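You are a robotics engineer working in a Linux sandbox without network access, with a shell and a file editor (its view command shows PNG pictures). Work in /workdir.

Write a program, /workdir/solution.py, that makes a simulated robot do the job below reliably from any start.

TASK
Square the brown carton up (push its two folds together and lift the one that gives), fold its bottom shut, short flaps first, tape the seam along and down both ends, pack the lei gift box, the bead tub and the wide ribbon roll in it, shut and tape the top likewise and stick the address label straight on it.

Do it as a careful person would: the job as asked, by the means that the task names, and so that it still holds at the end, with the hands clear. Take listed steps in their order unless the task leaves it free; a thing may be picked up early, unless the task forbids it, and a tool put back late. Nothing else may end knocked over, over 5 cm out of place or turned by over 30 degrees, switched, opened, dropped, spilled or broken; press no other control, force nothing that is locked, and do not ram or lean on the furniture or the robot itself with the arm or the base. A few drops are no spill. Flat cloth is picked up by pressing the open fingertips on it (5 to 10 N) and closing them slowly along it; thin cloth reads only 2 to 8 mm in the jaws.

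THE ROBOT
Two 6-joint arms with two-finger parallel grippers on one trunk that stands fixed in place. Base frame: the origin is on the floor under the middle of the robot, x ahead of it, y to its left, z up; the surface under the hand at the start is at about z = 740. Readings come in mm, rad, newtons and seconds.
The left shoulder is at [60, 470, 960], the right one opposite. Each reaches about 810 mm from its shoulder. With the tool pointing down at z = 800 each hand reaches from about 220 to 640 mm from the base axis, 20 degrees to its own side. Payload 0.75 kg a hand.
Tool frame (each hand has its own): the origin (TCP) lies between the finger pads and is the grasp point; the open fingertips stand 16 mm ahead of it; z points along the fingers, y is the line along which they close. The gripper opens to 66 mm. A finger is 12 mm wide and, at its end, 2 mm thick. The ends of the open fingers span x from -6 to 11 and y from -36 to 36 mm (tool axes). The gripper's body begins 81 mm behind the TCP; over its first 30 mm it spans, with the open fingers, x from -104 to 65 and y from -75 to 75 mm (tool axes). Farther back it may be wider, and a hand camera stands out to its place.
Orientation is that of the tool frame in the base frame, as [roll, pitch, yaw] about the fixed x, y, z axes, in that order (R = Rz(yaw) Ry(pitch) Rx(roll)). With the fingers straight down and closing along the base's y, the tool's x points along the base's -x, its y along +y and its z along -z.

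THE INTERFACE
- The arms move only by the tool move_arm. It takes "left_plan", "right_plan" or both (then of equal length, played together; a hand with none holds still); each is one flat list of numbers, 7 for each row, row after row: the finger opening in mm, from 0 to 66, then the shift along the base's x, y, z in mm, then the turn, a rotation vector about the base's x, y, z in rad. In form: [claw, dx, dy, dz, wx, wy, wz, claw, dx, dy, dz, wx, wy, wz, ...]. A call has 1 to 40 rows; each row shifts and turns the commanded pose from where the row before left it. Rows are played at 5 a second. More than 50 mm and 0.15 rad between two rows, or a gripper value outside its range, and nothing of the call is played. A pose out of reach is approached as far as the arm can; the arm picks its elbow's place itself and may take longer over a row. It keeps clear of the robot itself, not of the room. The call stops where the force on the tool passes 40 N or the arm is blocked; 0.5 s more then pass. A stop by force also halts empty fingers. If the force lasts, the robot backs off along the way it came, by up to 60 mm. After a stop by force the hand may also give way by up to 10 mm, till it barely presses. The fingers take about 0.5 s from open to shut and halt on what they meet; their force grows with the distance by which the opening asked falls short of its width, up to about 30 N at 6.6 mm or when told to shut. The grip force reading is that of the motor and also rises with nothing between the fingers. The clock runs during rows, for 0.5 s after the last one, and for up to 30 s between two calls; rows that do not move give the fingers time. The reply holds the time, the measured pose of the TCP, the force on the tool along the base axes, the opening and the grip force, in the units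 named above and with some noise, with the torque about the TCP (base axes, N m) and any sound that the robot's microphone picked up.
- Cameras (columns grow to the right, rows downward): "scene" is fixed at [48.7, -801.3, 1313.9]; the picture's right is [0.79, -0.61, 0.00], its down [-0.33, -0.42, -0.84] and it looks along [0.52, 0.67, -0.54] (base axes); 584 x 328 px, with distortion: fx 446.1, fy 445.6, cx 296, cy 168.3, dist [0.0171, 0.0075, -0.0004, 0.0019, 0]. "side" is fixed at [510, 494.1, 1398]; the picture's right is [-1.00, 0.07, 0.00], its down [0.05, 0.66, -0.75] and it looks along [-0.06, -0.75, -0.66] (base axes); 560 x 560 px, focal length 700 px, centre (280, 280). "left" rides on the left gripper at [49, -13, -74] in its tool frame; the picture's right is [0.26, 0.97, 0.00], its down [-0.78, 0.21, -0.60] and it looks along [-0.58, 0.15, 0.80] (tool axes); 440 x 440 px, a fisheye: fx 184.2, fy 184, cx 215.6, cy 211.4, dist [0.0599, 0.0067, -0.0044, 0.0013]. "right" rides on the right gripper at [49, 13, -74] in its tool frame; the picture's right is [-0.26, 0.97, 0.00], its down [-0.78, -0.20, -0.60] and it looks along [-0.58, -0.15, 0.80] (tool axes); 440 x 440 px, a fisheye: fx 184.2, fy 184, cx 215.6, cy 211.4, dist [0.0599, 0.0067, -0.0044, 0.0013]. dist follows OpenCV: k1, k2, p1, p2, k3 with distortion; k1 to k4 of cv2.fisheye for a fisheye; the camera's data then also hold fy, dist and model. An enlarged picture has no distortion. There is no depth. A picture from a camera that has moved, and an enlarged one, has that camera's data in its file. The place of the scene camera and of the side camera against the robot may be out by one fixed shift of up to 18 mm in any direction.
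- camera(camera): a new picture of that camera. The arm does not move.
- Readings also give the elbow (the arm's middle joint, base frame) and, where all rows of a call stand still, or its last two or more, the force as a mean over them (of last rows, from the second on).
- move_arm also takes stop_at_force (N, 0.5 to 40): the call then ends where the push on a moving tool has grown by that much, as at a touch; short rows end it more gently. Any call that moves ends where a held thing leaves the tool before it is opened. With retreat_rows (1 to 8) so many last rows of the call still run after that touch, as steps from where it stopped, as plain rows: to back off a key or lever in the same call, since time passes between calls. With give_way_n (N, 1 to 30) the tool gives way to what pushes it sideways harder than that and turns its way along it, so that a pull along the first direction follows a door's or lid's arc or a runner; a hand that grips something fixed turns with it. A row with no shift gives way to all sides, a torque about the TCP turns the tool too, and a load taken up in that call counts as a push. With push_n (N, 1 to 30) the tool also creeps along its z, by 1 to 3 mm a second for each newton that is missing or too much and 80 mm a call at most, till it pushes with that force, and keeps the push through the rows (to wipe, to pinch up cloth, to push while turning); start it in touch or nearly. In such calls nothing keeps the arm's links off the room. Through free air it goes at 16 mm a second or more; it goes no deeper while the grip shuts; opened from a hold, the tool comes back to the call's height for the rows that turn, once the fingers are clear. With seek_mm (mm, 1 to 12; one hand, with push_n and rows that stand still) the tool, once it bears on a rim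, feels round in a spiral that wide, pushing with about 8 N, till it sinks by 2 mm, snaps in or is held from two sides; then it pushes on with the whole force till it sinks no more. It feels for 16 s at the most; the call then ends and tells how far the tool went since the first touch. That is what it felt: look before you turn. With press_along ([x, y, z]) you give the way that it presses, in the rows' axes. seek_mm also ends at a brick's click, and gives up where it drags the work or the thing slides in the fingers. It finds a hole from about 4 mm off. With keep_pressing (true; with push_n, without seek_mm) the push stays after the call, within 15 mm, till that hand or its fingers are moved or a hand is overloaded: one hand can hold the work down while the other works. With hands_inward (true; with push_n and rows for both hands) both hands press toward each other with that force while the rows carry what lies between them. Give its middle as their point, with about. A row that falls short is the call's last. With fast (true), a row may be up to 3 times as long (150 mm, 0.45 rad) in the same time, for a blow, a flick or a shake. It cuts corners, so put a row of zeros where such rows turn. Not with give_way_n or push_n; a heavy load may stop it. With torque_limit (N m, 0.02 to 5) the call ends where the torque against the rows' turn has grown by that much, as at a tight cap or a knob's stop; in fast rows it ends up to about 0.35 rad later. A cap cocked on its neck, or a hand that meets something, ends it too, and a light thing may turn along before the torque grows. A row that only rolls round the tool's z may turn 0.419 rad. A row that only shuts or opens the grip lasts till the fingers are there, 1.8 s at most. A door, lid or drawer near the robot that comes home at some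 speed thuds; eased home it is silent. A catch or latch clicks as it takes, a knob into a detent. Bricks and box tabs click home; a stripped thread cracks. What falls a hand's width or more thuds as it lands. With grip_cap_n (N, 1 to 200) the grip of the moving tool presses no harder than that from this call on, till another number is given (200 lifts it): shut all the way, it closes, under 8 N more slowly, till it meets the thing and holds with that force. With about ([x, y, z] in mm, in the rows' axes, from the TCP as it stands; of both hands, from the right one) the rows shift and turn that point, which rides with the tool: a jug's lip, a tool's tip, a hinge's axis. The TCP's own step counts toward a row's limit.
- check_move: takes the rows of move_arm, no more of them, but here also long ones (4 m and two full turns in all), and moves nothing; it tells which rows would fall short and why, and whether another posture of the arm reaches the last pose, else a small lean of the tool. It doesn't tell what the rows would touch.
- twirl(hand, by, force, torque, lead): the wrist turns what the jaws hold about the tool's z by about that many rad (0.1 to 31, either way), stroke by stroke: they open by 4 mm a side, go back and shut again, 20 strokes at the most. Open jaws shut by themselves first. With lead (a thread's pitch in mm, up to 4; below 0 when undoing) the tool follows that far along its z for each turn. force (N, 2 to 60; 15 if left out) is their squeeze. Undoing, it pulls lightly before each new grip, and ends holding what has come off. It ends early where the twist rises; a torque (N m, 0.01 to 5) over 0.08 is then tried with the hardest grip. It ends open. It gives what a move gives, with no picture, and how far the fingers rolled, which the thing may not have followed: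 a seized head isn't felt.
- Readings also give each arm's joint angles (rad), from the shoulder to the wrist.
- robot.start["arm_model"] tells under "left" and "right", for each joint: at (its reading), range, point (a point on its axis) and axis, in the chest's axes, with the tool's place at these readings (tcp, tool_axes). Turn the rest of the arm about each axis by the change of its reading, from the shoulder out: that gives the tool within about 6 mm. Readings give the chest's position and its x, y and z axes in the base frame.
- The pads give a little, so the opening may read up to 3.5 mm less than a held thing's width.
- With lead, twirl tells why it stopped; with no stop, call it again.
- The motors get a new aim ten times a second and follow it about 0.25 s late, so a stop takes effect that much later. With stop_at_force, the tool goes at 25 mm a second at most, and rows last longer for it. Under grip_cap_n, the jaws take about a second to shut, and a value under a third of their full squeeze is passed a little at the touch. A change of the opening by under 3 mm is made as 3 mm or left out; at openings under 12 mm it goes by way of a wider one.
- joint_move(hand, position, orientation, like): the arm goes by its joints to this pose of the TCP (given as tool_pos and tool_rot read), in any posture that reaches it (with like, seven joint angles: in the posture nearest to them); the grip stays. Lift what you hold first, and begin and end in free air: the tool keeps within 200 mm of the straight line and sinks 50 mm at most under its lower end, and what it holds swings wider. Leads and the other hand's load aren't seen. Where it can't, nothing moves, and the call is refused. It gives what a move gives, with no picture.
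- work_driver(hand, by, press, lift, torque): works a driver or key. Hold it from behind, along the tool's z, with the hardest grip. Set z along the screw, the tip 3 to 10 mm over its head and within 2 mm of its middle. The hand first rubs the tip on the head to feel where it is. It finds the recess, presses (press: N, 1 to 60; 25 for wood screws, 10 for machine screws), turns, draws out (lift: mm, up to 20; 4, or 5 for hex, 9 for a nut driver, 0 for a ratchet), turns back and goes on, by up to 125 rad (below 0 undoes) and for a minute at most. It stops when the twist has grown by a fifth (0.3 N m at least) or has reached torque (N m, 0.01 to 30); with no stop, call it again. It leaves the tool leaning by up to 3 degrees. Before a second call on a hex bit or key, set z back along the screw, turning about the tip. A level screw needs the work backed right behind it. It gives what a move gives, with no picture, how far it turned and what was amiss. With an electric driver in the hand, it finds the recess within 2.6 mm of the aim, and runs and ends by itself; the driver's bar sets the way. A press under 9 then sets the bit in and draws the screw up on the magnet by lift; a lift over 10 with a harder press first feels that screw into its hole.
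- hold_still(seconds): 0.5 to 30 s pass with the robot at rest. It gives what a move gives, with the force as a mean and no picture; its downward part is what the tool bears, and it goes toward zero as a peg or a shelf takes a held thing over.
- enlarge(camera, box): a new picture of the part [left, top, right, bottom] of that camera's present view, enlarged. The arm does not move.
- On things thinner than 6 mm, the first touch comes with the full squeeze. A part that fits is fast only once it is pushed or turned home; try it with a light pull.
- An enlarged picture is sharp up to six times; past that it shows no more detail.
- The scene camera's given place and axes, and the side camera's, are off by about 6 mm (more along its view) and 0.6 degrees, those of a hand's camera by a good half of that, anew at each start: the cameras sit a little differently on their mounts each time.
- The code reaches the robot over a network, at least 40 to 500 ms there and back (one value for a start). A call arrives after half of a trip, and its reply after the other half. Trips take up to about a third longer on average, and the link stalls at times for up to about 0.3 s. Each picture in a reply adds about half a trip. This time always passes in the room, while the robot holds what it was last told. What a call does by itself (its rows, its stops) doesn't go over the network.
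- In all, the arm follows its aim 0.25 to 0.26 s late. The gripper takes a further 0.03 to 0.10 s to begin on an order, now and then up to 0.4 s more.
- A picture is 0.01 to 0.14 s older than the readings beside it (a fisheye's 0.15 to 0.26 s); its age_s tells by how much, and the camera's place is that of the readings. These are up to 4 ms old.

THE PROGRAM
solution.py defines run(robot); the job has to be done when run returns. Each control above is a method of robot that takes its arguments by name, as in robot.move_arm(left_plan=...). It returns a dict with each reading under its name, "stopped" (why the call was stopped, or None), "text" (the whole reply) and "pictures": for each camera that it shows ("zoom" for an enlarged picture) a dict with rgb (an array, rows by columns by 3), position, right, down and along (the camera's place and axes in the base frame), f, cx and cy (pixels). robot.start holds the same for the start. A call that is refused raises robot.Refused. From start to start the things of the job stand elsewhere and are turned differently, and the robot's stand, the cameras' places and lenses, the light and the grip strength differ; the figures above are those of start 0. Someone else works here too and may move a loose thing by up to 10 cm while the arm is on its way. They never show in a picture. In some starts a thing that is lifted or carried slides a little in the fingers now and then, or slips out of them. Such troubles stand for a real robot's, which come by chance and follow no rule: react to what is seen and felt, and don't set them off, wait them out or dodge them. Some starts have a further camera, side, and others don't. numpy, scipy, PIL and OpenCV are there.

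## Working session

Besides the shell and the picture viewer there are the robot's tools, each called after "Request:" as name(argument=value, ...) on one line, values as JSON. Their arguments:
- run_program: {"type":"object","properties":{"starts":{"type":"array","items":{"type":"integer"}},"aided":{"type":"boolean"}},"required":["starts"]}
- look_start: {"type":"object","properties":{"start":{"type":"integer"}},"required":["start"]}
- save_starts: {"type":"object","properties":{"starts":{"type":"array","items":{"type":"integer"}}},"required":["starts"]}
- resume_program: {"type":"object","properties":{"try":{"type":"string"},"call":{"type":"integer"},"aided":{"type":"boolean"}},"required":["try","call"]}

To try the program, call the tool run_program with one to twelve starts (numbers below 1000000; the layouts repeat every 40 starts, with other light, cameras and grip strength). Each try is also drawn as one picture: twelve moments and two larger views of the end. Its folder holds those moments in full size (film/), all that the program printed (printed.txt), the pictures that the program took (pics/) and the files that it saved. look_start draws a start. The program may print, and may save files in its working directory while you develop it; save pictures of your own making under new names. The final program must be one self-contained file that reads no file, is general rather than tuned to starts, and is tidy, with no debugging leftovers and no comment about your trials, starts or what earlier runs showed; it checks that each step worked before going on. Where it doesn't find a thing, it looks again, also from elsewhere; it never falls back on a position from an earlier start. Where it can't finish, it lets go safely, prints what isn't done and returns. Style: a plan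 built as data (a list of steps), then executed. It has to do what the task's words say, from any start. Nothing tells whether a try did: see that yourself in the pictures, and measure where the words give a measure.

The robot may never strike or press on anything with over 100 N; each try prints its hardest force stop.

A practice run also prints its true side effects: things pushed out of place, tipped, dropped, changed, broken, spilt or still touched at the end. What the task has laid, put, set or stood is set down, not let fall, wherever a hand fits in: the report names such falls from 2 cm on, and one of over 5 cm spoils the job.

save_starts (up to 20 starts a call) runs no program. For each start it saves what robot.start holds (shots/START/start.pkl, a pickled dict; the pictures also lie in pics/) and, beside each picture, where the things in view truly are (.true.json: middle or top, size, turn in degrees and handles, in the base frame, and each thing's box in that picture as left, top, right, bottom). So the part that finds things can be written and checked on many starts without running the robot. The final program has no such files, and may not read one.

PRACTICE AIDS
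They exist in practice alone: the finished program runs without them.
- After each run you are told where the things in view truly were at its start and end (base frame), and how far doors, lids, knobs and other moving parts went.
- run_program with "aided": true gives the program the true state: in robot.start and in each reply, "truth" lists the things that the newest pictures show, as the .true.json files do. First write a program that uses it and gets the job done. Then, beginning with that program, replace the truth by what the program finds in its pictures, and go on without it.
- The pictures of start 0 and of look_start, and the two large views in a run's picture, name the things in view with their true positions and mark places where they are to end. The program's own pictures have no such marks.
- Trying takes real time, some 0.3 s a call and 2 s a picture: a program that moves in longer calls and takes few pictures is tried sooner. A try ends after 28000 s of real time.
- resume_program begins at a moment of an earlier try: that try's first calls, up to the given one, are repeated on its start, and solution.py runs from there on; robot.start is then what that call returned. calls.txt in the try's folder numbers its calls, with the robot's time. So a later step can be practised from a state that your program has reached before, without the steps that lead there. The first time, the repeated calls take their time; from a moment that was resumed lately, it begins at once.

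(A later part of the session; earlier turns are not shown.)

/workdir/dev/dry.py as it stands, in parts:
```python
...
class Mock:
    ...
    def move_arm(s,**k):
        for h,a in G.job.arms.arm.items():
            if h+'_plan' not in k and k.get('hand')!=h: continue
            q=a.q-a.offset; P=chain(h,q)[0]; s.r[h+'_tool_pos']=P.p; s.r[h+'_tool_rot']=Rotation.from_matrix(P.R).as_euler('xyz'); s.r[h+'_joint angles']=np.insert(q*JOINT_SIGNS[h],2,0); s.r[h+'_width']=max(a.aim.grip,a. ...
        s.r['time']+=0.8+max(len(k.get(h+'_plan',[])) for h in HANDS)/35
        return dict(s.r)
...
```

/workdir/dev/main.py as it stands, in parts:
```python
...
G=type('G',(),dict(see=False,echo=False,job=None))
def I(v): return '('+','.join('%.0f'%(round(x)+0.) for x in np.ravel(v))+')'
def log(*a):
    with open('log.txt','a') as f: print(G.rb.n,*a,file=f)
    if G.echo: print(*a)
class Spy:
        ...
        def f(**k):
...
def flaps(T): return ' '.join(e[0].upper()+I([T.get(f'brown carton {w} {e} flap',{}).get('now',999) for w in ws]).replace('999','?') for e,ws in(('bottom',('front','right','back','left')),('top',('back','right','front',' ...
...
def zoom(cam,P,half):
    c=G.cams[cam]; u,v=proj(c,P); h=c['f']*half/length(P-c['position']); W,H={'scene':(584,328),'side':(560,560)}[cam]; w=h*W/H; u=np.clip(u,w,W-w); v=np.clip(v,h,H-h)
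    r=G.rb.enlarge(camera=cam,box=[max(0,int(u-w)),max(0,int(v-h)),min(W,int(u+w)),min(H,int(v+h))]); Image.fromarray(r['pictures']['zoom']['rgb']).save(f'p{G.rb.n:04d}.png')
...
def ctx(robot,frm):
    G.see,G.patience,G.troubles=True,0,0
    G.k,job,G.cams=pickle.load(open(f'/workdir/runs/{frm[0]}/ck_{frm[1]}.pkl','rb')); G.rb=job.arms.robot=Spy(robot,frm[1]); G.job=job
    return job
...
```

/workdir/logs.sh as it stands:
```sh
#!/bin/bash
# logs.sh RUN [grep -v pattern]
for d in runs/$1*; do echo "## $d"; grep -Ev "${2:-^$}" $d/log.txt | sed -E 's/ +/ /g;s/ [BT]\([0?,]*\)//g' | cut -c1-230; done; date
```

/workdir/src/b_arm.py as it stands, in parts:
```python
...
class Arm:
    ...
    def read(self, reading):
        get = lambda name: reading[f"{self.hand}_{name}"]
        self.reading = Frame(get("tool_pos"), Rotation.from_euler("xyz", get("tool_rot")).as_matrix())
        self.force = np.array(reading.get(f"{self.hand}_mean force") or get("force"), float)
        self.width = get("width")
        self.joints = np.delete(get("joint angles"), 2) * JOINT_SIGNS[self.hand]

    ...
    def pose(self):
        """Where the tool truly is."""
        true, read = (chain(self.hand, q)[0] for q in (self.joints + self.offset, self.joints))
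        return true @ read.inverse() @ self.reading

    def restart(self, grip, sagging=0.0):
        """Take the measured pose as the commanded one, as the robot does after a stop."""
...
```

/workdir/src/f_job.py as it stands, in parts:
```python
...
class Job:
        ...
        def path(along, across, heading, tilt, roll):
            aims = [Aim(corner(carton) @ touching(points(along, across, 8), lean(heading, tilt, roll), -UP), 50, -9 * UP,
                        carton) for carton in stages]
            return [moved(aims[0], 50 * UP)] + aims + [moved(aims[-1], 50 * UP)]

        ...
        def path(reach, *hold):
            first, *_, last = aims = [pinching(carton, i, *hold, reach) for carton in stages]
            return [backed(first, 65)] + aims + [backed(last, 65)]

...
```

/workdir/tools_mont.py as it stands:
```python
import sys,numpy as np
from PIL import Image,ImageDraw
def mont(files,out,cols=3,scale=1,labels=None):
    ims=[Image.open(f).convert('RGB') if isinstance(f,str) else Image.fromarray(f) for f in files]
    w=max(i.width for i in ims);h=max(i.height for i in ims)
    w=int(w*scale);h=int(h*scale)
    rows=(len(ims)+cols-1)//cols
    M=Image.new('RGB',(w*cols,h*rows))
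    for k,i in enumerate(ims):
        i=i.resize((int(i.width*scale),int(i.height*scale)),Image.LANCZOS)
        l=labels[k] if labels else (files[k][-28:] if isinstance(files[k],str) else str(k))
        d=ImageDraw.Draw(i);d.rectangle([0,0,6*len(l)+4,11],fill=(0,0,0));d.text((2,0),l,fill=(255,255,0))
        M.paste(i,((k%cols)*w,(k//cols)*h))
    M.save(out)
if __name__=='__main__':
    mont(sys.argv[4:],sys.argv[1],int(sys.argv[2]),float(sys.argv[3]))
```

Request:
run_program(starts=[6,27,33,11,13,0], aided=true)

```text
start 6: the program ran to its end; ended at 1064 s after 533 calls; force stops 1, the hardest at 40 N; side effects: none; picture: runs/115_start6/film.png
truly, at the start (base frame, mm): brown carton middle [473.0, -192.0, 742.0], turned -89.0 degrees; lei gift box middle [387.0, 115.0, 763.0], turned 5.0 degrees; brown carton inside top [428.0, -192.0, 818.0], turned -89.0 degrees; bead tub middle [348.0, 38.0, 767.0], turned 3.0 degrees; wide ribbon roll middle [430.0, 42.0, 764.0], turned -7.0 degrees; address label middle [549.0, 78.0, 815.0], turned -95.0 degrees; brown carton back bottom flap middle [386.0, -343.0, 751.0], turned to 0.0 degrees (shut 90.0, open 0.0); brown carton front bottom flap middle [384.0, -193.0, 742.0], turned to 0.0 degrees (shut 90.0, open 0.0); brown carton right bottom flap middle [390.0, -378.0, 744.0], turned to -0.0 degrees (shut 90.0, open 0.0); brown carton left bottom flap middle [388.0, -158.0, 748.0], turned to 0.0 degrees (shut 90.0, open 0.0); brown carton back wall middle [475.0, -342.0, 751.0], turned to 178.0 degrees (shut 90.0, open 0.0); brown carton right wall middle [475.0, -377.0, 744.0], turned to 2.0 degrees (shut 90.0, open 0.0); brown carton left wall middle [473.0, -157.0, 748.0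], turned to 2.0 degrees (shut 90.0, open 0.0); order tray middle [389.0, 75.0, 746.0], turned 3.0 degrees; brown carton back top flap middle [564.0, -341.0, 751.0], turned to 0.0 degrees (shut 90.0, open 0.0); brown carton front top flap middle [562.0, -191.0, 742.0], turned to 0.0 degrees (shut 90.0, open 0.0)
truly, at the end (base frame, mm): brown carton middle [286.0, -235.0, 866.0], turned -60.0 degrees; lei gift box middle [387.0, 115.0, 763.0], turned 5.0 degrees; brown carton inside top [353.0, -196.0, 911.0], turned -60.0 degrees; bead tub middle [348.0, 38.0, 767.0], turned 3.0 degrees; wide ribbon roll middle [431.0, 44.0, 764.0], turned -7.0 degrees; address label middle [549.0, 78.0, 815.0], turned -95.0 degrees; brown carton right bottom flap middle [392.0, -261.0, 912.0], turned to 92.1 degrees (shut 90.0, open 0.0); brown carton left bottom flap middle [316.0, -136.0, 913.0], turned to 91.0 degrees (shut 90.0, open 0.0); brown carton right wall middle [411.0, -295.0, 866.0], turned to 87.8 degrees (shut 90.0, open 0.0); brown carton left wall middle [298.0, -102.0, 866.0], turned to 87.8 degrees (shut 90.0, open 0.0); brown carton front bottom flap middle [319.0, -216.0, 917.0], turned to 90.3 degrees (shut 90.0, open 0.0); brown carton back bottom flap middle [389.0, -181.0, 917.0], turned to 90.4 degrees (shut 90.0, open 0.0); brown carton right top flap middle [410.0, -295.0, 782.0], turned to -0.0 degrees (shut 90.0, open 0.0); brown carton back wall middle [422.0, -162.0, 866.0], turned to 92.2 degrees (shut 90.0, open 0.0); brown carton left top flap middle [298.0, -102.0, 782.0], turned to -0.0 degrees (shut 90.0, open 0.0); brown carton front top flap middle [287.0, -235.0, 778.0], turned to 0.5 degrees (shut 90.0, open 0.0)
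truly, parts that move: brown carton back bottom flap turns from 90 (shut) to 0 (open) degrees: 0 at the start, -6.8 to 90.4 on the way, 90.4 at the end; brown carton front bottom flap turns from 90 (shut) to 0 (open) degrees: 0 at the start, -3.5 to 90.4 on the way, 90.3 at the end; brown carton right bottom flap turns from 90 (shut) to 0 (open) degrees: -0 at the start, -1.2 to 153.9 on the way, 92.1 at the end; brown carton left bottom flap turns from 90 (shut) to 0 (open) degrees: 0 at the start, 0 to 151.7 on the way, 91 at the end; brown carton back wall turns from 90 (shut) to 0 (open) degrees: 178 at the start, 49.7 to 178 on the way, 92.2 at the end; brown carton right wall turns from 90 (shut) to 0 (open) degrees: 2 at the start, 2 to 130.3 on the way, 87.8 at the end; brown carton left wall turns from 90 (shut) to 0 (open) degrees: 2 at the start, 2 to 130.3 on the way, 87.8 at the end; brown carton back top flap turns from 90 (shut) to 0 (open) degrees: 0 at the start, -1.4 to 2.9 on the way, 1.2 at the end
square the carton up: a move ended early: stopped in row 15 (right hand): the force on the tool passed its limit at 40 N (the readings are from after the stop); the commanded pose is now the measured one
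tape the bottom: the roller is not on the carton

start 27: the program ran to its end; ended at 1260 s after 541 calls; force stops 0; side effects: none; picture: runs/115_start27/film.png
truly, at the start (base frame, mm): brown carton middle [371.0, -58.0, 742.0], turned -95.0 degrees; lei gift box middle [323.0, 218.0, 763.0], turned 171.0 degrees; brown carton inside top [326.0, -54.0, 818.0], turned -95.0 degrees; bead tub middle [378.0, 284.0, 767.0], turned 169.0 degrees; wide ribbon roll middle [297.0, 299.0, 764.0], turned 159.0 degrees; address label middle [531.0, 171.0, 815.0], turned -62.0 degrees; order tray middle [330.0, 257.0, 746.0], turned 169.0 degrees; brown carton left bottom flap middle [289.0, -16.0, 748.0], turned to 0.0 degrees (shut 90.0, open 0.0); brown carton front bottom flap middle [282.0, -50.0, 742.0], turned to 0.0 degrees (shut 90.0, open 0.0); brown carton left wall middle [374.0, -23.0, 748.0], turned to 2.0 degrees (shut 90.0, open 0.0); label feeder middle [554.0, 183.0, 777.0], turned -62.0 degrees; brown carton back bottom flap middle [270.0, -200.0, 751.0], turned to 0.0 degrees (shut 90.0, open 0.0); brown carton back wall middle [359.0, -207.0, 751.0], turned to 178.0 degrees (shut 90.0, open 0.0); brown carton right bottom flap middle [271.0, -235.0, 744.0], turned to -0.0 degrees (shut 90.0, open 0.0); brown carton left top flap middle [458.0, -29.0, 748.0], turned to 0.0 degrees (shut 90.0, open 0.0); brown carton front top flap middle [459.0, -65.0, 742.0], turned to 0.0 degrees (shut 90.0, open 0.0)
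truly, at the end (base frame, mm): brown carton middle [261.0, -165.0, 866.0], turned -39.0 degrees; lei gift box middle [323.0, 218.0, 763.0], turned 171.0 degrees; brown carton inside top [309.0, -104.0, 911.0], turned -39.0 degrees; bead tub middle [378.0, 284.0, 767.0], turned 169.0 degrees; wide ribbon roll middle [297.0, 299.0, 764.0], turned 159.0 degrees; address label middle [531.0, 171.0, 815.0], turned -62.0 degrees; brown carton back bottom flap middle [337.0, -77.0, 917.0], turned to 90.3 degrees (shut 90.0, open 0.0); brown carton left bottom flap middle [253.0, -61.0, 913.0], turned to 90.5 degrees (shut 90.0, open 0.0); brown carton front bottom flap middle [285.0, -135.0, 917.0], turned to 90.2 degrees (shut 90.0, open 0.0); brown carton right bottom flap middle [369.0, -151.0, 912.0], turned to 92.2 degrees (shut 90.0, open 0.0); brown carton back wall middle [361.0, -47.0, 866.0], turned to 91.9 degrees (shut 90.0, open 0.0); brown carton left wall middle [224.0, -36.0, 866.0], turned to 88.1 degrees (shut 90.0, open 0.0); brown carton right wall middle [399.0, -176.0, 866.0], turned to 88.1 degrees (shut 90.0, open 0.0); brown carton back top flap middle [360.0, -48.0, 778.0], turned to 1.2 degrees (shut 90.0, open 0.0); brown carton left top flap middle [224.0, -36.0, 782.0], turned to -0.0 degrees (shut 90.0, open 0.0); brown carton front top flap middle [261.0, -165.0, 778.0], turned to -0.7 degrees (shut 90.0, open 0.0)
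truly, parts that move: brown carton left bottom flap turns from 90 (shut) to 0 (open) degrees: 0 at the start, 0 to 151.3 on the way, 90.5 at the end; brown carton front bottom flap turns from 90 (shut) to 0 (open) degrees: 0 at the start, -4 to 90.4 on the way, 90.2 at the end; brown carton left wall turns from 90 (shut) to 0 (open) degrees: 2 at the start, 2 to 128.6 on the way, 88.1 at the end; brown carton back bottom flap turns from 90 (shut) to 0 (open) degrees: 0 at the start, -10 to 90.4 on the way, 90.3 at the end; brown carton back wall turns from 90 (shut) to 0 (open) degrees: 178 at the start, 51.4 to 178 on the way, 91.9 at the end; brown carton right bottom flap turns from 90 (shut) to 0 (open) degrees: -0 at the start, -0 to 155.7 on the way, 92.2 at the end; brown carton left top flap turns from 90 (shut) to 0 (open) degrees: 0 at the start, 0 to 0 on the way, -0 at the end; brown carton front top flap turns from 90 (shut) to 0 (open) degrees: 0 at the start, -2.1 to 5.5 on the way, -0.7 at the end
tape the bottom: the tape has a gap
tape the bottom: the carton does not slide

start 33: the program ran to its end; ended at 488 s after 214 calls; force stops 0; side effects: none; picture: runs/115_start33/film.png
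truly, at the start (base frame, mm): brown carton middle [398.0, -125.0, 742.0], turned -65.0 degrees; lei gift box middle [408.0, 184.0, 763.0], turned -72.0 degrees; brown carton inside top [357.0, -144.0, 818.0], turned -65.0 degrees; bead tub middle [325.0, 204.0, 767.0], turned -74.0 degrees; wide ribbon roll middle [347.0, 125.0, 764.0], turned -84.0 degrees; address label middle [537.0, 118.0, 815.0], turned -89.0 degrees; order tray middle [370.0, 173.0, 746.0], turned -74.0 degrees; label feeder middle [563.0, 119.0, 777.0], turned -89.0 degrees; brown carton left top flap middle [461.0, -58.0, 748.0], turned to 0.0 degrees (shut 90.0, open 0.0); brown carton left bottom flap middle [306.0, -128.0, 748.0], turned to 0.0 degrees (shut 90.0, open 0.0); brown carton left wall middle [383.0, -93.0, 748.0], turned to 2.0 degrees (shut 90.0, open 0.0); brown carton front bottom flap middle [317.0, -162.0, 742.0], turned to 0.0 degrees (shut 90.0, open 0.0); brown carton front top flap middle [479.0, -88.0, 742.0], turned to 0.0 degrees (shut 90.0, open 0.0); brown carton back bottom flap middle [380.0, -298.0, 751.0], turned to 0.0 degrees (shut 90.0, open 0.0); brown carton back wall middle [461.0, -261.0, 751.0], turned to 178.0 degrees (shut 90.0, open 0.0); brown carton back top flap middle [541.0, -224.0, 751.0], turned to 0.0 degrees (shut 90.0, open 0.0)
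truly, at the end (base frame, mm): brown carton middle [397.0, -123.0, 866.0], turned 45.0 degrees; lei gift box middle [408.0, 184.0, 763.0], turned -72.0 degrees; brown carton inside top [346.0, -71.0, 917.0], turned 45.0 degrees; bead tub middle [325.0, 204.0, 767.0], turned -74.0 degrees; wide ribbon roll middle [347.0, 125.0, 764.0], turned -84.0 degrees; address label middle [537.0, 119.0, 815.0], turned -89.0 degrees; brown carton right bottom flap middle [437.0, 13.0, 957.0], turned to 4.3 degrees (shut 90.0, open 0.0); brown carton left bottom flap middle [281.0, -142.0, 957.0], turned to 1.1 degrees (shut 90.0, open 0.0); brown carton front bottom flap middle [401.0, -127.0, 955.0], turned to 1.2 degrees (shut 90.0, open 0.0); brown carton back bottom flap middle [317.0, 1.0, 967.0], turned to -1.4 degrees (shut 90.0, open 0.0); brown carton right wall middle [434.0, 20.0, 872.0], turned to 78.2 degrees (shut 90.0, open 0.0); brown carton left wall middle [275.0, -138.0, 872.0], turned to 78.2 degrees (shut 90.0, open 0.0); brown carton back wall middle [313.0, 5.0, 878.0], turned to 101.8 degrees (shut 90.0, open 0.0); brown carton right top flap middle [427.0, 22.0, 788.0], turned to 5.6 degrees (shut 90.0, open 0.0); brown carton left top flap middle [270.0, -133.0, 788.0], turned to 0.1 degrees (shut 90.0, open 0.0); brown carton front top flap middle [392.0, -118.0, 778.0], turned to -0.6 degrees (shut 90.0, open 0.0)
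truly, parts that move: brown carton left top flap turns from 90 (shut) to 0 (open) degrees: 0 at the start, 0 to 0.9 on the way, 0.1 at the end; brown carton left bottom flap turns from 90 (shut) to 0 (open) degrees: 0 at the start, 0 to 7.3 on the way, 1.1 at the end; brown carton left wall turns from 90 (shut) to 0 (open) degrees: 2 at the start, 2 to 132 on the way, 78.2 at the end; brown carton front bottom flap turns from 90 (shut) to 0 (open) degrees: 0 at the start, -4.6 to 2.8 on the way, 1.2 at the end; brown carton front top flap turns from 90 (shut) to 0 (open) degrees: 0 at the start, -10.2 to 1.3 on the way, -0.6 at the end; brown carton back bottom flap turns from 90 (shut) to 0 (open) degrees: 0 at the start, -8.9 to 0 on the way, -1.4 at the end; brown carton back wall turns from 90 (shut) to 0 (open) degrees: 178 at the start, 48 to 178 on the way, 101.8 at the end; brown carton back top flap turns from 90 (shut) to 0 (open) degrees: 0 at the start, 0 to 0.7 on the way, 0.7 at the end
square the carton up: the carton does not look as it should
square the carton up: the carton does not look as it should

start 11: the program ran to its end; ended at 962 s after 476 calls; force stops 0; side effects: order gun is still touched; picture: runs/115_start11/film.png
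truly, at the start (base frame, mm): brown carton middle [483.0, -246.0, 742.0], turned -105.0 degrees; lei gift box middle [314.0, 44.0, 763.0], turned 100.0 degrees; brown carton inside top [440.0, -235.0, 818.0], turned -105.0 degrees; bead tub middle [394.0, 12.0, 767.0], turned 98.0 degrees; wide ribbon roll middle [383.0, 94.0, 764.0], turned 88.0 degrees; address label middle [528.0, 13.0, 815.0], turned -60.0 degrees; brown carton back bottom flap middle [359.0, -368.0, 751.0], turned to 0.0 degrees (shut 90.0, open 0.0); brown carton front bottom flap middle [397.0, -223.0, 742.0], turned to 0.0 degrees (shut 90.0, open 0.0); brown carton left bottom flap middle [409.0, -190.0, 748.0], turned to 0.0 degrees (shut 90.0, open 0.0); brown carton back wall middle [445.0, -391.0, 751.0], turned to 178.0 degrees (shut 90.0, open 0.0); brown carton left wall middle [492.0, -212.0, 748.0], turned to 2.0 degrees (shut 90.0, open 0.0); brown carton back top flap middle [531.0, -413.0, 751.0], turned to 0.0 degrees (shut 90.0, open 0.0); order tray middle [354.0, 49.0, 746.0], turned 98.0 degrees; brown carton front top flap middle [569.0, -268.0, 742.0], turned to 0.0 degrees (shut 90.0, open 0.0); brown carton left top flap middle [574.0, -233.0, 748.0], turned to 0.0 degrees (shut 90.0, open 0.0); label feeder middle [550.0, 26.0, 777.0], turned -60.0 degrees
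truly, at the end (base frame, mm): brown carton middle [328.0, -269.0, 866.0], turned -57.0 degrees; lei gift box middle [314.0, 44.0, 763.0], turned 100.0 degrees; brown carton inside top [393.0, -227.0, 911.0], turned -57.0 degrees; bead tub middle [394.0, 12.0, 767.0], turned 98.0 degrees; wide ribbon roll middle [383.0, 94.0, 764.0], turned 88.0 degrees; address label middle [528.0, 13.0, 815.0], turned -60.0 degrees; red tape gun middle [265.0, -18.0, 998.0], turned -58.0 degrees; brown carton left bottom flap middle [353.0, -168.0, 913.0], turned to 90.5 degrees (shut 90.0, open 0.0); brown carton back bottom flap middle [429.0, -211.0, 917.0], turned to 90.4 degrees (shut 90.0, open 0.0); brown carton left wall middle [334.0, -136.0, 866.0], turned to 87.6 degrees (shut 90.0, open 0.0); brown carton back wall middle [461.0, -191.0, 866.0], turned to 92.4 degrees (shut 90.0, open 0.0); brown carton front bottom flap middle [360.0, -248.0, 917.0], turned to 90.3 degrees (shut 90.0, open 0.0); brown carton right bottom flap middle [435.0, -291.0, 912.0], turned to 91.5 degrees (shut 90.0, open 0.0); brown carton left top flap middle [334.0, -136.0, 781.0], turned to 0.5 degrees (shut 90.0, open 0.0); brown carton back top flap middle [456.0, -194.0, 778.0], turned to 7.9 degrees (shut 90.0, open 0.0); brown carton right wall middle [455.0, -324.0, 866.0], turned to 87.6 degrees (shut 90.0, open 0.0)
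truly, parts that move: brown carton back bottom flap turns from 90 (shut) to 0 (open) degrees: 0 at the start, -1.3 to 90.6 on the way, 90.4 at the end; brown carton front bottom flap turns from 90 (shut) to 0 (open) degrees: 0 at the start, -1.2 to 90.4 on the way, 90.3 at the end; brown carton left bottom flap turns from 90 (shut) to 0 (open) degrees: 0 at the start, 0 to 150.5 on the way, 90.5 at the end; brown carton back wall turns from 90 (shut) to 0 (open) degrees: 178 at the start, 49.7 to 178 on the way, 92.4 at the end; brown carton left wall turns from 90 (shut) to 0 (open) degrees: 2 at the start, 2 to 130.3 on the way, 87.6 at the end; brown carton back top flap turns from 90 (shut) to 0 (open) degrees: 0 at the start, 0 to 18.8 on the way, 7.9 at the end; brown carton front top flap turns from 90 (shut) to 0 (open) degrees: 0 at the start, -6.9 to 2.8 on the way, -4.5 at the end; brown carton left top flap turns from 90 (shut) to 0 (open) degrees: 0 at the start, 0 to 0.9 on the way, 0.5 at the end
tape the bottom: the carton is not where it was
tape the bottom: the left arm has no room

start 13: the program ran to its end; ended at 707 s after 316 calls; force stops 0; side effects: none; picture: runs/115_start13/film.png
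truly, at the start (base frame, mm): brown carton middle [448.0, -236.0, 742.0], turned -68.0 degrees; lei gift box middle [374.0, 113.0, 763.0], turned 94.0 degrees; brown carton inside top [407.0, -253.0, 818.0], turned -68.0 degrees; bead tub middle [450.0, 73.0, 767.0], turned 92.0 degrees; wide ribbon roll middle [447.0, 155.0, 764.0], turned 82.0 degrees; address label middle [562.0, -22.0, 815.0], turned -98.0 degrees; brown carton left bottom flap middle [356.0, -236.0, 748.0], turned to 0.0 degrees (shut 90.0, open 0.0); brown carton left wall middle [435.0, -203.0, 748.0], turned to 2.0 degrees (shut 90.0, open 0.0); brown carton front bottom flap middle [366.0, -270.0, 742.0], turned to 0.0 degrees (shut 90.0, open 0.0); order tray middle [413.0, 114.0, 746.0], turned 92.0 degrees; brown carton left top flap middle [513.0, -171.0, 748.0], turned to 0.0 degrees (shut 90.0, open 0.0); brown carton front top flap middle [530.0, -202.0, 742.0], turned to 0.0 degrees (shut 90.0, open 0.0); brown carton back bottom flap middle [423.0, -408.0, 751.0], turned to 0.0 degrees (shut 90.0, open 0.0); brown carton back wall middle [505.0, -375.0, 751.0], turned to 178.0 degrees (shut 90.0, open 0.0); brown carton back top flap middle [587.0, -341.0, 751.0], turned to 0.0 degrees (shut 90.0, open 0.0); label feeder middle [588.0, -25.0, 777.0], turned -98.0 degrees
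truly, at the end (base frame, mm): brown carton middle [416.0, -195.0, 742.0], turned -83.0 degrees; lei gift box middle [374.0, 113.0, 763.0], turned 94.0 degrees; brown carton inside top [371.0, -200.0, 818.0], turned -83.0 degrees; bead tub middle [450.0, 73.0, 767.0], turned 92.0 degrees; wide ribbon roll middle [447.0, 155.0, 764.0], turned 82.0 degrees; address label middle [562.0, -22.0, 815.0], turned -98.0 degrees; brown carton left bottom flap middle [327.0, -170.0, 748.0], turned to 0.2 degrees (shut 90.0, open 0.0); brown carton left wall middle [412.0, -160.0, 748.0], turned to 2.0 degrees (shut 90.0, open 0.0); brown carton front bottom flap middle [327.0, -205.0, 742.0], turned to 0.0 degrees (shut 90.0, open 0.0); brown carton back bottom flap middle [344.0, -354.0, 751.0], turned to 0.0 degrees (shut 90.0, open 0.0); brown carton right bottom flap middle [352.0, -389.0, 744.0], turned to -0.0 degrees (shut 90.0, open 0.0); brown carton left top flap middle [496.0, -151.0, 749.0], turned to -0.5 degrees (shut 90.0, open 0.0); brown carton back wall middle [433.0, -344.0, 751.0], turned to 178.0 degrees (shut 90.0, open 0.0); brown carton front top flap middle [504.0, -185.0, 742.0], turned to 0.7 degrees (shut 90.0, open 0.0); brown carton right wall middle [437.0, -379.0, 744.0], turned to 2.0 degrees (shut 90.0, open 0.0); label feeder middle [588.0, -25.0, 777.0], turned -98.0 degrees
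truly, parts that move: brown carton left bottom flap turns from 90 (shut) to 0 (open) degrees: 0 at the start, 0 to 0.5 on the way, 0.2 at the end; brown carton left wall turns from 90 (shut) to 0 (open) degrees: 2 at the start, 2 to 2 on the way, 2 at the end; brown carton front bottom flap turns from 90 (shut) to 0 (open) degrees: 0 at the start, 0 to 0.1 on the way, 0 at the end; brown carton left top flap turns from 90 (shut) to 0 (open) degrees: 0 at the start, -0.5 to 0 on the way, -0.5 at the end; brown carton front top flap turns from 90 (shut) to 0 (open) degrees: 0 at the start, 0 to 0.8 on the way, 0.7 at the end; brown carton back bottom flap turns from 90 (shut) to 0 (open) degrees: 0 at the start, 0 to 0 on the way, 0 at the end; brown carton back wall turns from 90 (shut) to 0 (open) degrees: 178 at the start, 178 to 178 on the way, 178 at the end; brown carton back top flap turns from 90 (shut) to 0 (open) degrees: 0 at the start, 0 to 0 on the way, 0 at the end
square the carton up: the carton does not slide
square the carton up: the carton does not slide

start 0: the program ran to its end; ended at 1279 s after 627 calls; force stops 0; side effects: none; picture: runs/115_start0/film.png
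truly, at the start (base frame, mm): brown carton middle [479.0, -214.0, 742.0], turned -106.0 degrees; lei gift box middle [385.0, 120.0, 763.0], turned -3.0 degrees; brown carton inside top [436.0, -202.0, 818.0], turned -106.0 degrees; bead tub middle [337.0, 49.0, 767.0], turned -5.0 degrees; wide ribbon roll middle [419.0, 42.0, 764.0], turned -15.0 degrees; address label middle [539.0, 20.0, 815.0], turned -90.0 degrees; brown carton back top flap middle [523.0, -383.0, 751.0], turned to 0.0 degrees (shut 90.0, open 0.0); brown carton back wall middle [438.0, -358.0, 751.0], turned to 178.0 degrees (shut 90.0, open 0.0); brown carton right top flap middle [510.0, -415.0, 744.0], turned to -0.0 degrees (shut 90.0, open 0.0); brown carton right wall middle [428.0, -392.0, 744.0], turned to 2.0 degrees (shut 90.0, open 0.0); brown carton back bottom flap middle [352.0, -334.0, 751.0], turned to 0.0 degrees (shut 90.0, open 0.0); order tray middle [382.0, 80.0, 746.0], turned -5.0 degrees; brown carton right bottom flap middle [346.0, -369.0, 744.0], turned to -0.0 degrees (shut 90.0, open 0.0); brown carton front top flap middle [564.0, -239.0, 742.0], turned to 0.0 degrees (shut 90.0, open 0.0); brown carton left top flap middle [570.0, -204.0, 748.0], turned to 0.0 degrees (shut 90.0, open 0.0); brown carton left wall middle [489.0, -180.0, 748.0], turned to 2.0 degrees (shut 90.0, open 0.0)
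truly, at the end (base frame, mm): brown carton middle [290.0, -234.0, 866.0], turned -55.0 degrees; lei gift box middle [385.0, 120.0, 763.0], turned -3.0 degrees; brown carton inside top [353.0, -191.0, 911.0], turned -55.0 degrees; bead tub middle [337.0, 49.0, 767.0], turned -5.0 degrees; wide ribbon roll middle [419.0, 42.0, 764.0], turned -15.0 degrees; address label middle [539.0, 20.0, 815.0], turned -90.0 degrees; brown carton left bottom flap middle [311.0, -130.0, 911.0], turned to 93.0 degrees (shut 90.0, open 0.0); brown carton right bottom flap middle [396.0, -251.0, 911.0], turned to 93.0 degrees (shut 90.0, open 0.0); brown carton right wall middle [418.0, -282.0, 866.0], turned to 89.9 degrees (shut 90.0, open 0.0); brown carton left wall middle [290.0, -99.0, 866.0], turned to 89.9 degrees (shut 90.0, open 0.0); brown carton back bottom flap middle [385.0, -168.0, 917.0], turned to 90.5 degrees (shut 90.0, open 0.0); brown carton front bottom flap middle [322.0, -213.0, 917.0], turned to 90.3 degrees (shut 90.0, open 0.0); brown carton back wall middle [416.0, -146.0, 866.0], turned to 90.1 degrees (shut 90.0, open 0.0); brown carton right top flap middle [417.0, -282.0, 782.0], turned to 0.0 degrees (shut 90.0, open 0.0); brown carton left top flap middle [290.0, -99.0, 782.0], turned to -0.0 degrees (shut 90.0, open 0.0); brown carton front top flap middle [290.0, -235.0, 778.0], turned to -1.1 degrees (shut 90.0, open 0.0)
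truly, parts that move: brown carton back top flap turns from 90 (shut) to 0 (open) degrees: 0 at the start, -0.2 to 3.7 on the way, 1.4 at the end; brown carton back wall turns from 90 (shut) to 0 (open) degrees: 178 at the start, 48.7 to 178 on the way, 90.1 at the end; brown carton right top flap turns from 90 (shut) to 0 (open) degrees: -0 at the start, -0 to -0 on the way, 0 at the end; brown carton right wall turns from 90 (shut) to 0 (open) degrees: 2 at the start, 2 to 131.3 on the way, 89.9 at the end; brown carton back bottom flap turns from 90 (shut) to 0 (open) degrees: 0 at the start, -0.6 to 90.5 on the way, 90.5 at the end; brown carton right bottom flap turns from 90 (shut) to 0 (open) degrees: -0 at the start, -2 to 154.1 on the way, 93 at the end; brown carton front top flap turns from 90 (shut) to 0 (open) degrees: 0 at the start, -2.7 to 3.1 on the way, -1.1 at the end; brown carton left top flap turns from 90 (shut) to 0 (open) degrees: 0 at the start, 0 to 0 on the way, -0 at the end
tape the bottom: the tape has a gap
tape the bottom: the tape has a gap
```

```bash
cd /workdir; ./logs.sh 115_start33 "tight" | tail -32; ./logs.sh 115_start13 | sed -n 10,42p
```

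```text
179 plac (583,227,-118) a92 (0,0,0,0) q0.73 err(131,190,-14,-47) a(73) B(-2,4,-1,1) T(0,?,1,0)
179 plac (563,212,-112) a90 (0,0,0,0) q0.72 err(110,172,-14,-41) a(73) B(-2,4,-1,1) T(0,?,1,0)
179 plac (569,222,-20) a82 (0,0,0,0) q0.71 err(127,179,-16,51) a(73) B(-2,4,-1,1) T(0,?,1,0)
179 TROUBLE the carton does not look as it should ['square:369', 'find_carton:308'] 
187 plac (428,62,-91) a78 (0,0,0,0) q0.63 err(47,32,-17,-50) a(73) B(-3,4,-1,1) T(0,?,1,0)
187 plac (712,153,-149) a88 (0,0,0,0) q0.72 err(330,138,-13,72) a(73) B(-3,4,-1,1) T(0,?,1,0)
187 plac (722,154,-63) a80 (0,0,0,0) q0.72 err(347,128,-16,-22) a(73) B(-3,4,-1,1) T(0,?,1,0)
187 plac (698,207,-60) a72 (0,0,0,0) q0.77 err(329,173,-20,-19) a(73) B(-3,4,-1,1) T(0,?,1,0)
191 plac (411,59,-88) a76 (0,0,0,0) q0.60 err(84,87,-16,-78) a(68) B(-3,4,-1,1) T(0,?,1,0)
191 plac (537,175,-131) a87 (0,0,0,0) q0.71 err(207,217,-12,59) a(68) B(-3,4,-1,1) T(0,?,1,0)
191 plac (532,167,-132) a85 (0,0,0,0) q0.71 err(199,206,-13,58) a(68) B(-3,4,-1,1) T(0,?,1,0)
191 plac (563,209,-51) a84 (0,0,0,0) q0.71 err(240,247,-13,-41) a(68) B(-3,4,-1,1) T(0,?,1,0)
196 plac (624,-15,-108) a65 (0,0,0,0) q0.64 err(200,-74,-32,-56) a(131) B(2,1,-2,1) T(0,17,-10,?)
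196 plac (535,139,-145) a85 (0,0,0,0) q0.75 err(115,106,-19,87) a(131) B(2,1,-2,1) T(0,17,-10,?)
196 plac (532,142,-143) a84 (0,0,0,0) q0.75 err(111,109,-19,89) a(131) B(2,1,-2,1) T(0,17,-10,?)
196 plac (525,161,-44) a90 (0,0,0,0) q0.74 err(110,132,-18,8) a(131) B(2,1,-2,1) T(0,17,-10,?)
196 TROUBLE the carton does not look as it should ['square:359', 'find_carton:308'] 
204 plac (309,-38,-57) a82 (0,0,0,0) q0.76 err(-96,48,-3,86) a(79) B(1,10,-1,1) T(1,6,-1,?)
204 plac (308,-15,-151) a93 (0,0,0,0) q0.76 err(-100,81,-1,-8) a(79) B(1,10,-1,1) T(1,6,-1,?)
204 plac (385,13,-51) a84 (0,0,0,0) q0.76 err(-21,102,-2,-88) a(79) B(1,10,-1,1) T(1,6,-1,?)
204 plac (309,-40,-55) a80 (0,0,0,0) q0.76 err(-95,44,-4,88) a(79) B(1,10,-1,1) T(1,6,-1,?)
208 plac (362,-32,-64) a79 (0,0,0,0) q0.74 err(-29,79,26,71) a(78) B(1,4,-1,1) T(1,?,-1,0)
208 plac (329,-28,-134) a82 (0,0,0,0) q0.76 err(-75,87,27,1) a(78) B(1,4,-1,1) T(1,?,-1,0)
208 plac (371,-25,-70) a77 (0,0,0,0) q0.74 err(-20,81,25,65) a(78) B(1,4,-1,1) T(1,?,-1,0)
208 plac (368,-27,-69) a77 (0,0,0,0) q0.74 err(-22,80,25,66) a(78) B(1,4,-1,1) T(1,?,-1,0)
213 plac (347,-65,-74) a82 (0,0,0,0) q0.76 err(-47,48,27,61) a(78) B(1,4,-1,1) T(?,6,-1,0)
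213 plac (372,-86,-143) a89 (0,0,0,0) q0.77 err(-25,37,29,-8) a(78) B(1,4,-1,1) T(?,6,-1,0)
213 plac (341,-71,-110) a86 (0,0,0,0) q0.76 err(-57,47,28,25) a(78) B(1,4,-1,1) T(?,6,-1,0)
213 plac (369,-68,-51) a84 (0,0,0,0) q0.77 err(-23,50,28,84) a(78) B(1,4,-1,1) T(?,6,-1,0)
213 TROUBLE the carton does not look as it should ['square:359', 'find_carton:308'] 
214 ABORT
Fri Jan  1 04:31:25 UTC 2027
101 gun (522,-613) (-7) q0.96 err(9,5,0,1,0)
109 gun (520,-679) (2) q0.96 err(8,4,0,1,0)
109 == 2 square the carton up t223 04:07
113 plac (483,-303,-67) a2 (0,0,0,0) q0.99 err(6,2,0,1) a(2)
113 spot bring (435,-260,-67,1) s0.0 1s
116 appr (482,-302,-67) a2 (0,0,0,0) q1.00 err(5,3,0,1) a(2)
124 plac (436,-259,-67) a2 (0,0,0,0) q0.99 err(5,1,0,0) a(2)
124 spot bring (436,-259,-67,0) s0.0 0s
124 spot bring (425,-280,-114,1) s7.2 7s
124 tight drag_plan left (28,80,45,36,0) 1 (15,12,-3,10)
131 appr (435,-258,-67) a3 (0,0,0,0) q0.99 err(4,2,0,0) a(2)
138 plac (436,-267,-81) a2 (0,0,0,0) q0.99 err(5,1,0,0) a(2)
138 spot bring (430,-280,-114,1) s6.0 7s
143 appr (435,-267,-81) a2 (0,0,0,0) q0.99 err(5,1,0,0) a(2)
150 plac (435,-266,-81) a2 (0,0,0,0) q0.99 err(6,2,0,1) a(2)
150 spot bring (430,-280,-114,1) s6.0 7s
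155 appr (433,-267,-82) a2 (0,0,0,0) q0.99 err(5,1,0,0) a(2)
162 plac (433,-268,-82) a2 (0,0,0,0) q0.99 err(6,2,0,0) a(2)
162 spot bring (430,-280,-114,1) s6.0 7s
166 appr (432,-267,-82) a2 (0,0,0,0) q0.99 err(5,2,0,0) a(2)
173 plac (432,-267,-82) a2 (0,0,0,0) q0.99 err(6,2,0,1) a(2) T(0,?,1,0)
173 spot bring (430,-280,-114,1) s6.0 6s
178 appr (432,-268,-82) a2 (0,0,0,0) q0.99 err(6,1,0,1) a(2) T(0,?,1,0)
185 plac (431,-267,-83) a2 (0,0,0,0) q0.99 err(6,2,0,0) a(2) T(0,?,1,0)
185 TROUBLE the carton does not slide ['square:364', 'bring:249'] 
193 plac (431,-268,-83) a2 (0,0,0,0) q0.99 err(5,2,0,0) a(2) T(?,?,1,0)
193 spot bring (431,-268,-83,0) s0.0 0s
193 spot bring (430,-280,-114,1) s6.0 6s
197 appr (430,-268,-83) a2 (0,0,0,0) q0.99 err(5,1,0,0) a(2) T(0,0,1,?)
204 plac (431,-268,-83) a2 (0,0,0,0) q0.99 err(5,2,0,0) a(2) T(?,?,1,0)
204 spot bring (430,-280,-114,1) s6.0 7s
209 appr (430,-268,-83) a2 (0,0,0,0) q0.99 err(5,2,0,0) a(2) T(0,0,1,?)
216 plac (430,-268,-83) a2 (0,0,0,0) q0.99 err(6,3,0,0) a(2) T(?,?,1,0)
```

```bash
cd /workdir; ./logs.sh 115_start33 "tight" | awk '$1>=150 && $1<=172' | cut -c1-150| head -14; ls runs/115_start33/p0*.png; sed -n 160,173p runs/115_start33/calls.txt | cut -c1-100; cat dev/trk.py | cut -c1-250
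```

```text
151 plac (459,-174,-99) a20 (0,0,0,0) q0.99 err(-3,2,0,0) a(19) B(0,3,-2,1)
157 appr (461,-173,-99) a20 (0,0,0,0) q0.98 err(-1,4,0,0) a(19) B(0,3,-2,1)
161 see err(-2,4,-3,0) a(130) B(-3,8,-1,1) T(0,0,1,?)
165 see err(38,-5,-50,-2) a(84) B(-2,4,-1,1) T(?,0,1,0)
170 plac (602,152,-100) a87 (0,0,0,0) q0.80 err(178,180,-32,-27) a(76) B(-5,4,-1,1) T(0,0,1,1)
170 plac (615,150,-99) a86 (0,0,0,0) q0.80 err(191,178,-32,-26) a(76) B(-5,4,-1,1) T(0,0,1,1)
170 plac (605,150,-99) a87 (0,0,0,0) q0.80 err(181,178,-32,-26) a(76) B(-5,4,-1,1) T(0,0,1,1)
170 plac (630,151,-19) a65 (0,0,0,0) q0.79 err(235,172,-46,54) a(76) B(-5,4,-1,1) T(0,0,1,1)
runs/115_start33/p0145.png
runs/115_start33/p0161.png
runs/115_start33/p0165.png
runs/115_start33/p0180.png
runs/115_start33/p0197.png
runs/115_start33/p0214.png
160 367.0 s move_arm
161 367.2 s enlarge
162 380.2 s hold_still
163 385.0 s move_arm
164 387.9 s move_arm
165 388.1 s enlarge
166 390.0 s move_arm
167 394.2 s move_arm
168 395.4 s hold_still
169 395.6 s camera
170 395.9 s camera
171 400.8 s move_arm
172 402.0 s hold_still
173 402.2 s camera
"""trk.py RUN a b : tool pose error (true estimate - aim), forces"""
from main import *
def track(run):
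    f=open(f'/workdir/runs/{run}/track.pkl','rb')
    while True:
        try: yield pickle.load(f)
        except EOFError: return
if __name__=='__main__':
  for n,name,r,A in track(sys.argv[1]):
    if int(sys.argv[2])<=n<=int(sys.argv[3]):
        o=[]
        for h in HANDS:
            if len(sys.argv)>4 and sys.argv[4]!=h[0]: continue
            a=Arm(h,r); a.offset=A[h][3]; o.append(h[0]+I(a.pose(TIP))+' e'+I(a.pose(TIP)-A[h][0](TIP))+' F'+I(a.force)+' w%.0f'%a.width+(' q'+I(np.degrees(a.joints))+' z'+I(100*a.pose.R[:,2]) if len(sys.argv)>4 else ''))
        print(n,name[:4],*o)
def pic(run,n):
    for m,name,r,A in track(run):
        if m==n: return r
```

```bash
cd /workdir; python3 dev/trk.py 115_start33 158 167 l; python3 tools_mont.py tmp/m.png 2 0.9 runs/115_start33/p0161.png runs/115_start33/p0165.png
```

```text
158 move l(357,-85,748) e(0,2,-2) F(-1,4,2) w0 q(-71,54,79,77,32,-42) z(69,-37,-62)
159 move l(357,-86,746) e(0,1,0) F(-3,4,17) w0 q(-71,55,78,78,32,-42) z(69,-37,-62)
160 move l(356,-87,747) e(-1,1,1) F(1,-2,15) w0 q(-72,55,79,79,32,-42) z(69,-38,-61)
162 hold l(356,-87,747) e(0,0,1) F(0,0,17) w0 q(-72,55,79,79,32,-42) z(69,-38,-61)
163 move l(356,-87,746) e(0,0,0) F(1,0,16) w0 q(-72,55,79,79,32,-43) z(69,-38,-61)
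164 move l(320,-80,830) e(1,1,-3) F(1,-4,-2) w0 q(-75,42,85,67,37,-33) z(69,-37,-62)
166 move l(317,-79,938) e(-1,2,-5) F(0,-1,-3) w0 q(-76,31,81,52,43,-12) z(69,-37,-63)
167 move l(383,6,1020) e(-3,0,-3) F(0,-2,-2) w66 q(-53,21,71,-6,58,0) z(27,-40,-87)
```

View /workdir/tmp/m.png

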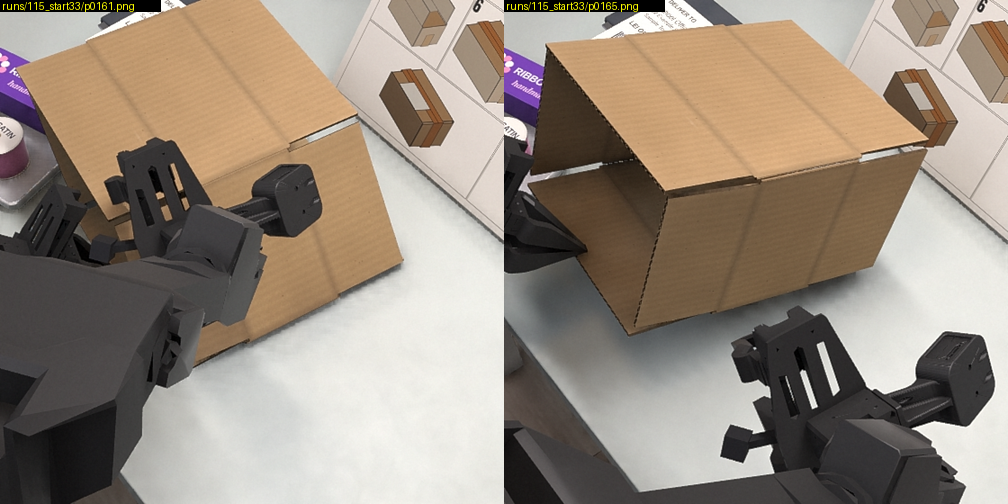

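```bash
cd /workdir; ls runs/115_start33/ck*; cat > solution.py <<'E'
import sys; sys.path.insert(0,'/workdir/dev')
from main import *
import glob
@guarded
def run(robot):
    n=max(int(f.split('_')[-1][:-4]) for f in glob.glob('/workdir/runs/115_start33/ck_*'))
    j=ctx(robot,('115_start33',n)); A=j.arms
    for a in A.arm.values(): a.read(robot.start); a.restart(0 if a.hand=='left' else 50)
    L=A['left']; log(I(100*L.pose.R.T),robot.start['left_width'],robot.start['left_finger_force'])
    def mv(rows):
        r=G.rb.move_arm(left_plan=[float(x) for g,*d in rows for x in (g,*d,0,0,0)]); L.read(r); log(I(L.pose(TIP)),r['left_width'],r['left_finger_force'],I(r['left_force']))
        zoom('scene',L.pose(TIP),45); log(I(G.rb.T['brown carton']['centre']),flaps(G.rb.T))
    mv([(0,0,0,0)])
    mv([(0,0,0,8)]*8)
    mv([(0,-5,0,8)]*4)
    mv([(14,0,0,0)]*6)
E
```

```text
runs/115_start33/ck_109.pkl
runs/115_start33/ck_97.pkl
```

Request:
resume_program(try="115_start33", call=163, aided=true)

```text
start 33: the program ran to its end; ended at 394 s after 8 calls; force stops 0; side effects: order carton front bottom is still touched; picture: runs/116_start33/film.png
truly, at the start (base frame, mm): brown carton middle [398.0, -125.0, 742.0], turned -65.0 degrees; lei gift box middle [408.0, 184.0, 763.0], turned -72.0 degrees; brown carton inside top [357.0, -144.0, 818.0], turned -65.0 degrees; bead tub middle [325.0, 204.0, 767.0], turned -74.0 degrees; wide ribbon roll middle [347.0, 125.0, 764.0], turned -84.0 degrees; address label middle [537.0, 118.0, 815.0], turned -89.0 degrees; order tray middle [370.0, 173.0, 746.0], turned -74.0 degrees; label feeder middle [563.0, 119.0, 777.0], turned -89.0 degrees; brown carton left top flap middle [461.0, -58.0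, 748.0], turned to 0.0 degrees (shut 90.0, open 0.0); brown carton left bottom flap middle [306.0, -128.0, 748.0], turned to 0.0 degrees (shut 90.0, open 0.0); brown carton left wall middle [383.0, -93.0, 748.0], turned to 2.0 degrees (shut 90.0, open 0.0); brown carton front bottom flap middle [317.0, -162.0, 742.0], turned to 0.0 degrees (shut 90.0, open 0.0); brown carton front top flap middle [479.0, -88.0, 742.0], turned to 0.0 degrees (shut 90.0, open 0.0); brown carton back bottom flap middle [380.0, -298.0, 751.0], turned to 0.0 degrees (shut 90.0, open 0.0); brown carton back wall middle [461.0, -261.0, 751.0], turned to 178.0 degrees (shut 90.0, open 0.0); brown carton back top flap middle [541.0, -224.0, 751.0], turned to 0.0 degrees (shut 90.0, open 0.0)
truly, at the end (base frame, mm): brown carton middle [442.0, -89.0, 767.0], turned -98.0 degrees; lei gift box middle [408.0, 184.0, 763.0], turned -72.0 degrees; brown carton inside top [415.0, -85.0, 851.0], turned -98.0 degrees; bead tub middle [325.0, 204.0, 767.0], turned -74.0 degrees; wide ribbon roll middle [347.0, 125.0, 764.0], turned -84.0 degrees; address label middle [537.0, 118.0, 815.0], turned -89.0 degrees; brown carton front bottom flap middle [356.0, -77.0, 786.0], turned to 0.5 degrees (shut 90.0, open 0.0); brown carton left bottom flap middle [390.0, 22.0, 860.0], turned to 1.1 degrees (shut 90.0, open 0.0); brown carton right bottom flap middle [359.0, -196.0, 859.0], turned to 4.5 degrees (shut 90.0, open 0.0); brown carton back bottom flap middle [386.0, -98.0, 936.0], turned to -1.3 degrees (shut 90.0, open 0.0); brown carton right wall middle [441.0, -210.0, 841.0], turned to 83.5 degrees (shut 90.0, open 0.0); brown carton left wall middle [472.0, 11.0, 842.0], turned to 83.5 degrees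 (shut 90.0, open 0.0); brown carton back wall middle [471.0, -110.0, 916.0], turned to 96.5 degrees (shut 90.0, open 0.0); brown carton front top flap middle [528.0, -101.0, 749.0], turned to 1.3 degrees (shut 90.0, open 0.0); brown carton right top flap middle [523.0, -222.0, 823.0], turned to -0.1 degrees (shut 90.0, open 0.0); brown carton left top flap middle [555.0, 0.0, 824.0], turned to 0.0 degrees (shut 90.0, open 0.0)
truly, parts that move: brown carton left top flap turns from 90 (shut) to 0 (open) degrees: 0 at the start, 0 to 0 on the way, 0 at the end; brown carton left bottom flap turns from 90 (shut) to 0 (open) degrees: 0 at the start, 0 to 7.3 on the way, 1.1 at the end; brown carton left wall turns from 90 (shut) to 0 (open) degrees: 2 at the start, 2 to 130.4 on the way, 83.5 at the end; brown carton front bottom flap turns from 90 (shut) to 0 (open) degrees: 0 at the start, -4.1 to 0.5 on the way, 0.5 at the end; brown carton front top flap turns from 90 (shut) to 0 (open) degrees: 0 at the start, 0 to 1.3 on the way, 1.3 at the end; brown carton back bottom flap turns from 90 (shut) to 0 (open) degrees: 0 at the start, -8.9 to 0 on the way, -1.3 at the end; brown carton back wall turns from 90 (shut) to 0 (open) degrees: 178 at the start, 49.6 to 178 on the way, 96.5 at the end; brown carton back top flap turns from 90 (shut) to 0 (open) degrees: 0 at the start, 0 to 0.5 on the way, 0.5 at the end
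```

```bash
cd /workdir; ./logs.sh 116; python3 tools_mont.py tmp/m.png 4 0.55 runs/116*/p0*.png
```

```text
## runs/116_start33
109 (28,93,-26,67,1,75,69,-38,-61) 0.0 25.0
110 (356,-87,746) 0.0 25.4 (1,-1,16)
111 (472,-109,742) B(0,?,-1,1) T(0,?,1,0)
112 (350,-71,768) 0.0 25.7 (2,-4,-4)
113 (466,-91,752) B(0,?,-1,1) T(0,?,1,0)
114 (334,-70,801) 0.0 25.4 (2,-6,-4)
115 (447,-90,770) B(0,?,-1,1) T(0,?,1,0)
116 (334,-70,802) 14.0 0.2 (2,-4,-3)
117 (442,-89,767) B(0,?,-1,1) T(0,?,1,0)
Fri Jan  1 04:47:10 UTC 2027
```

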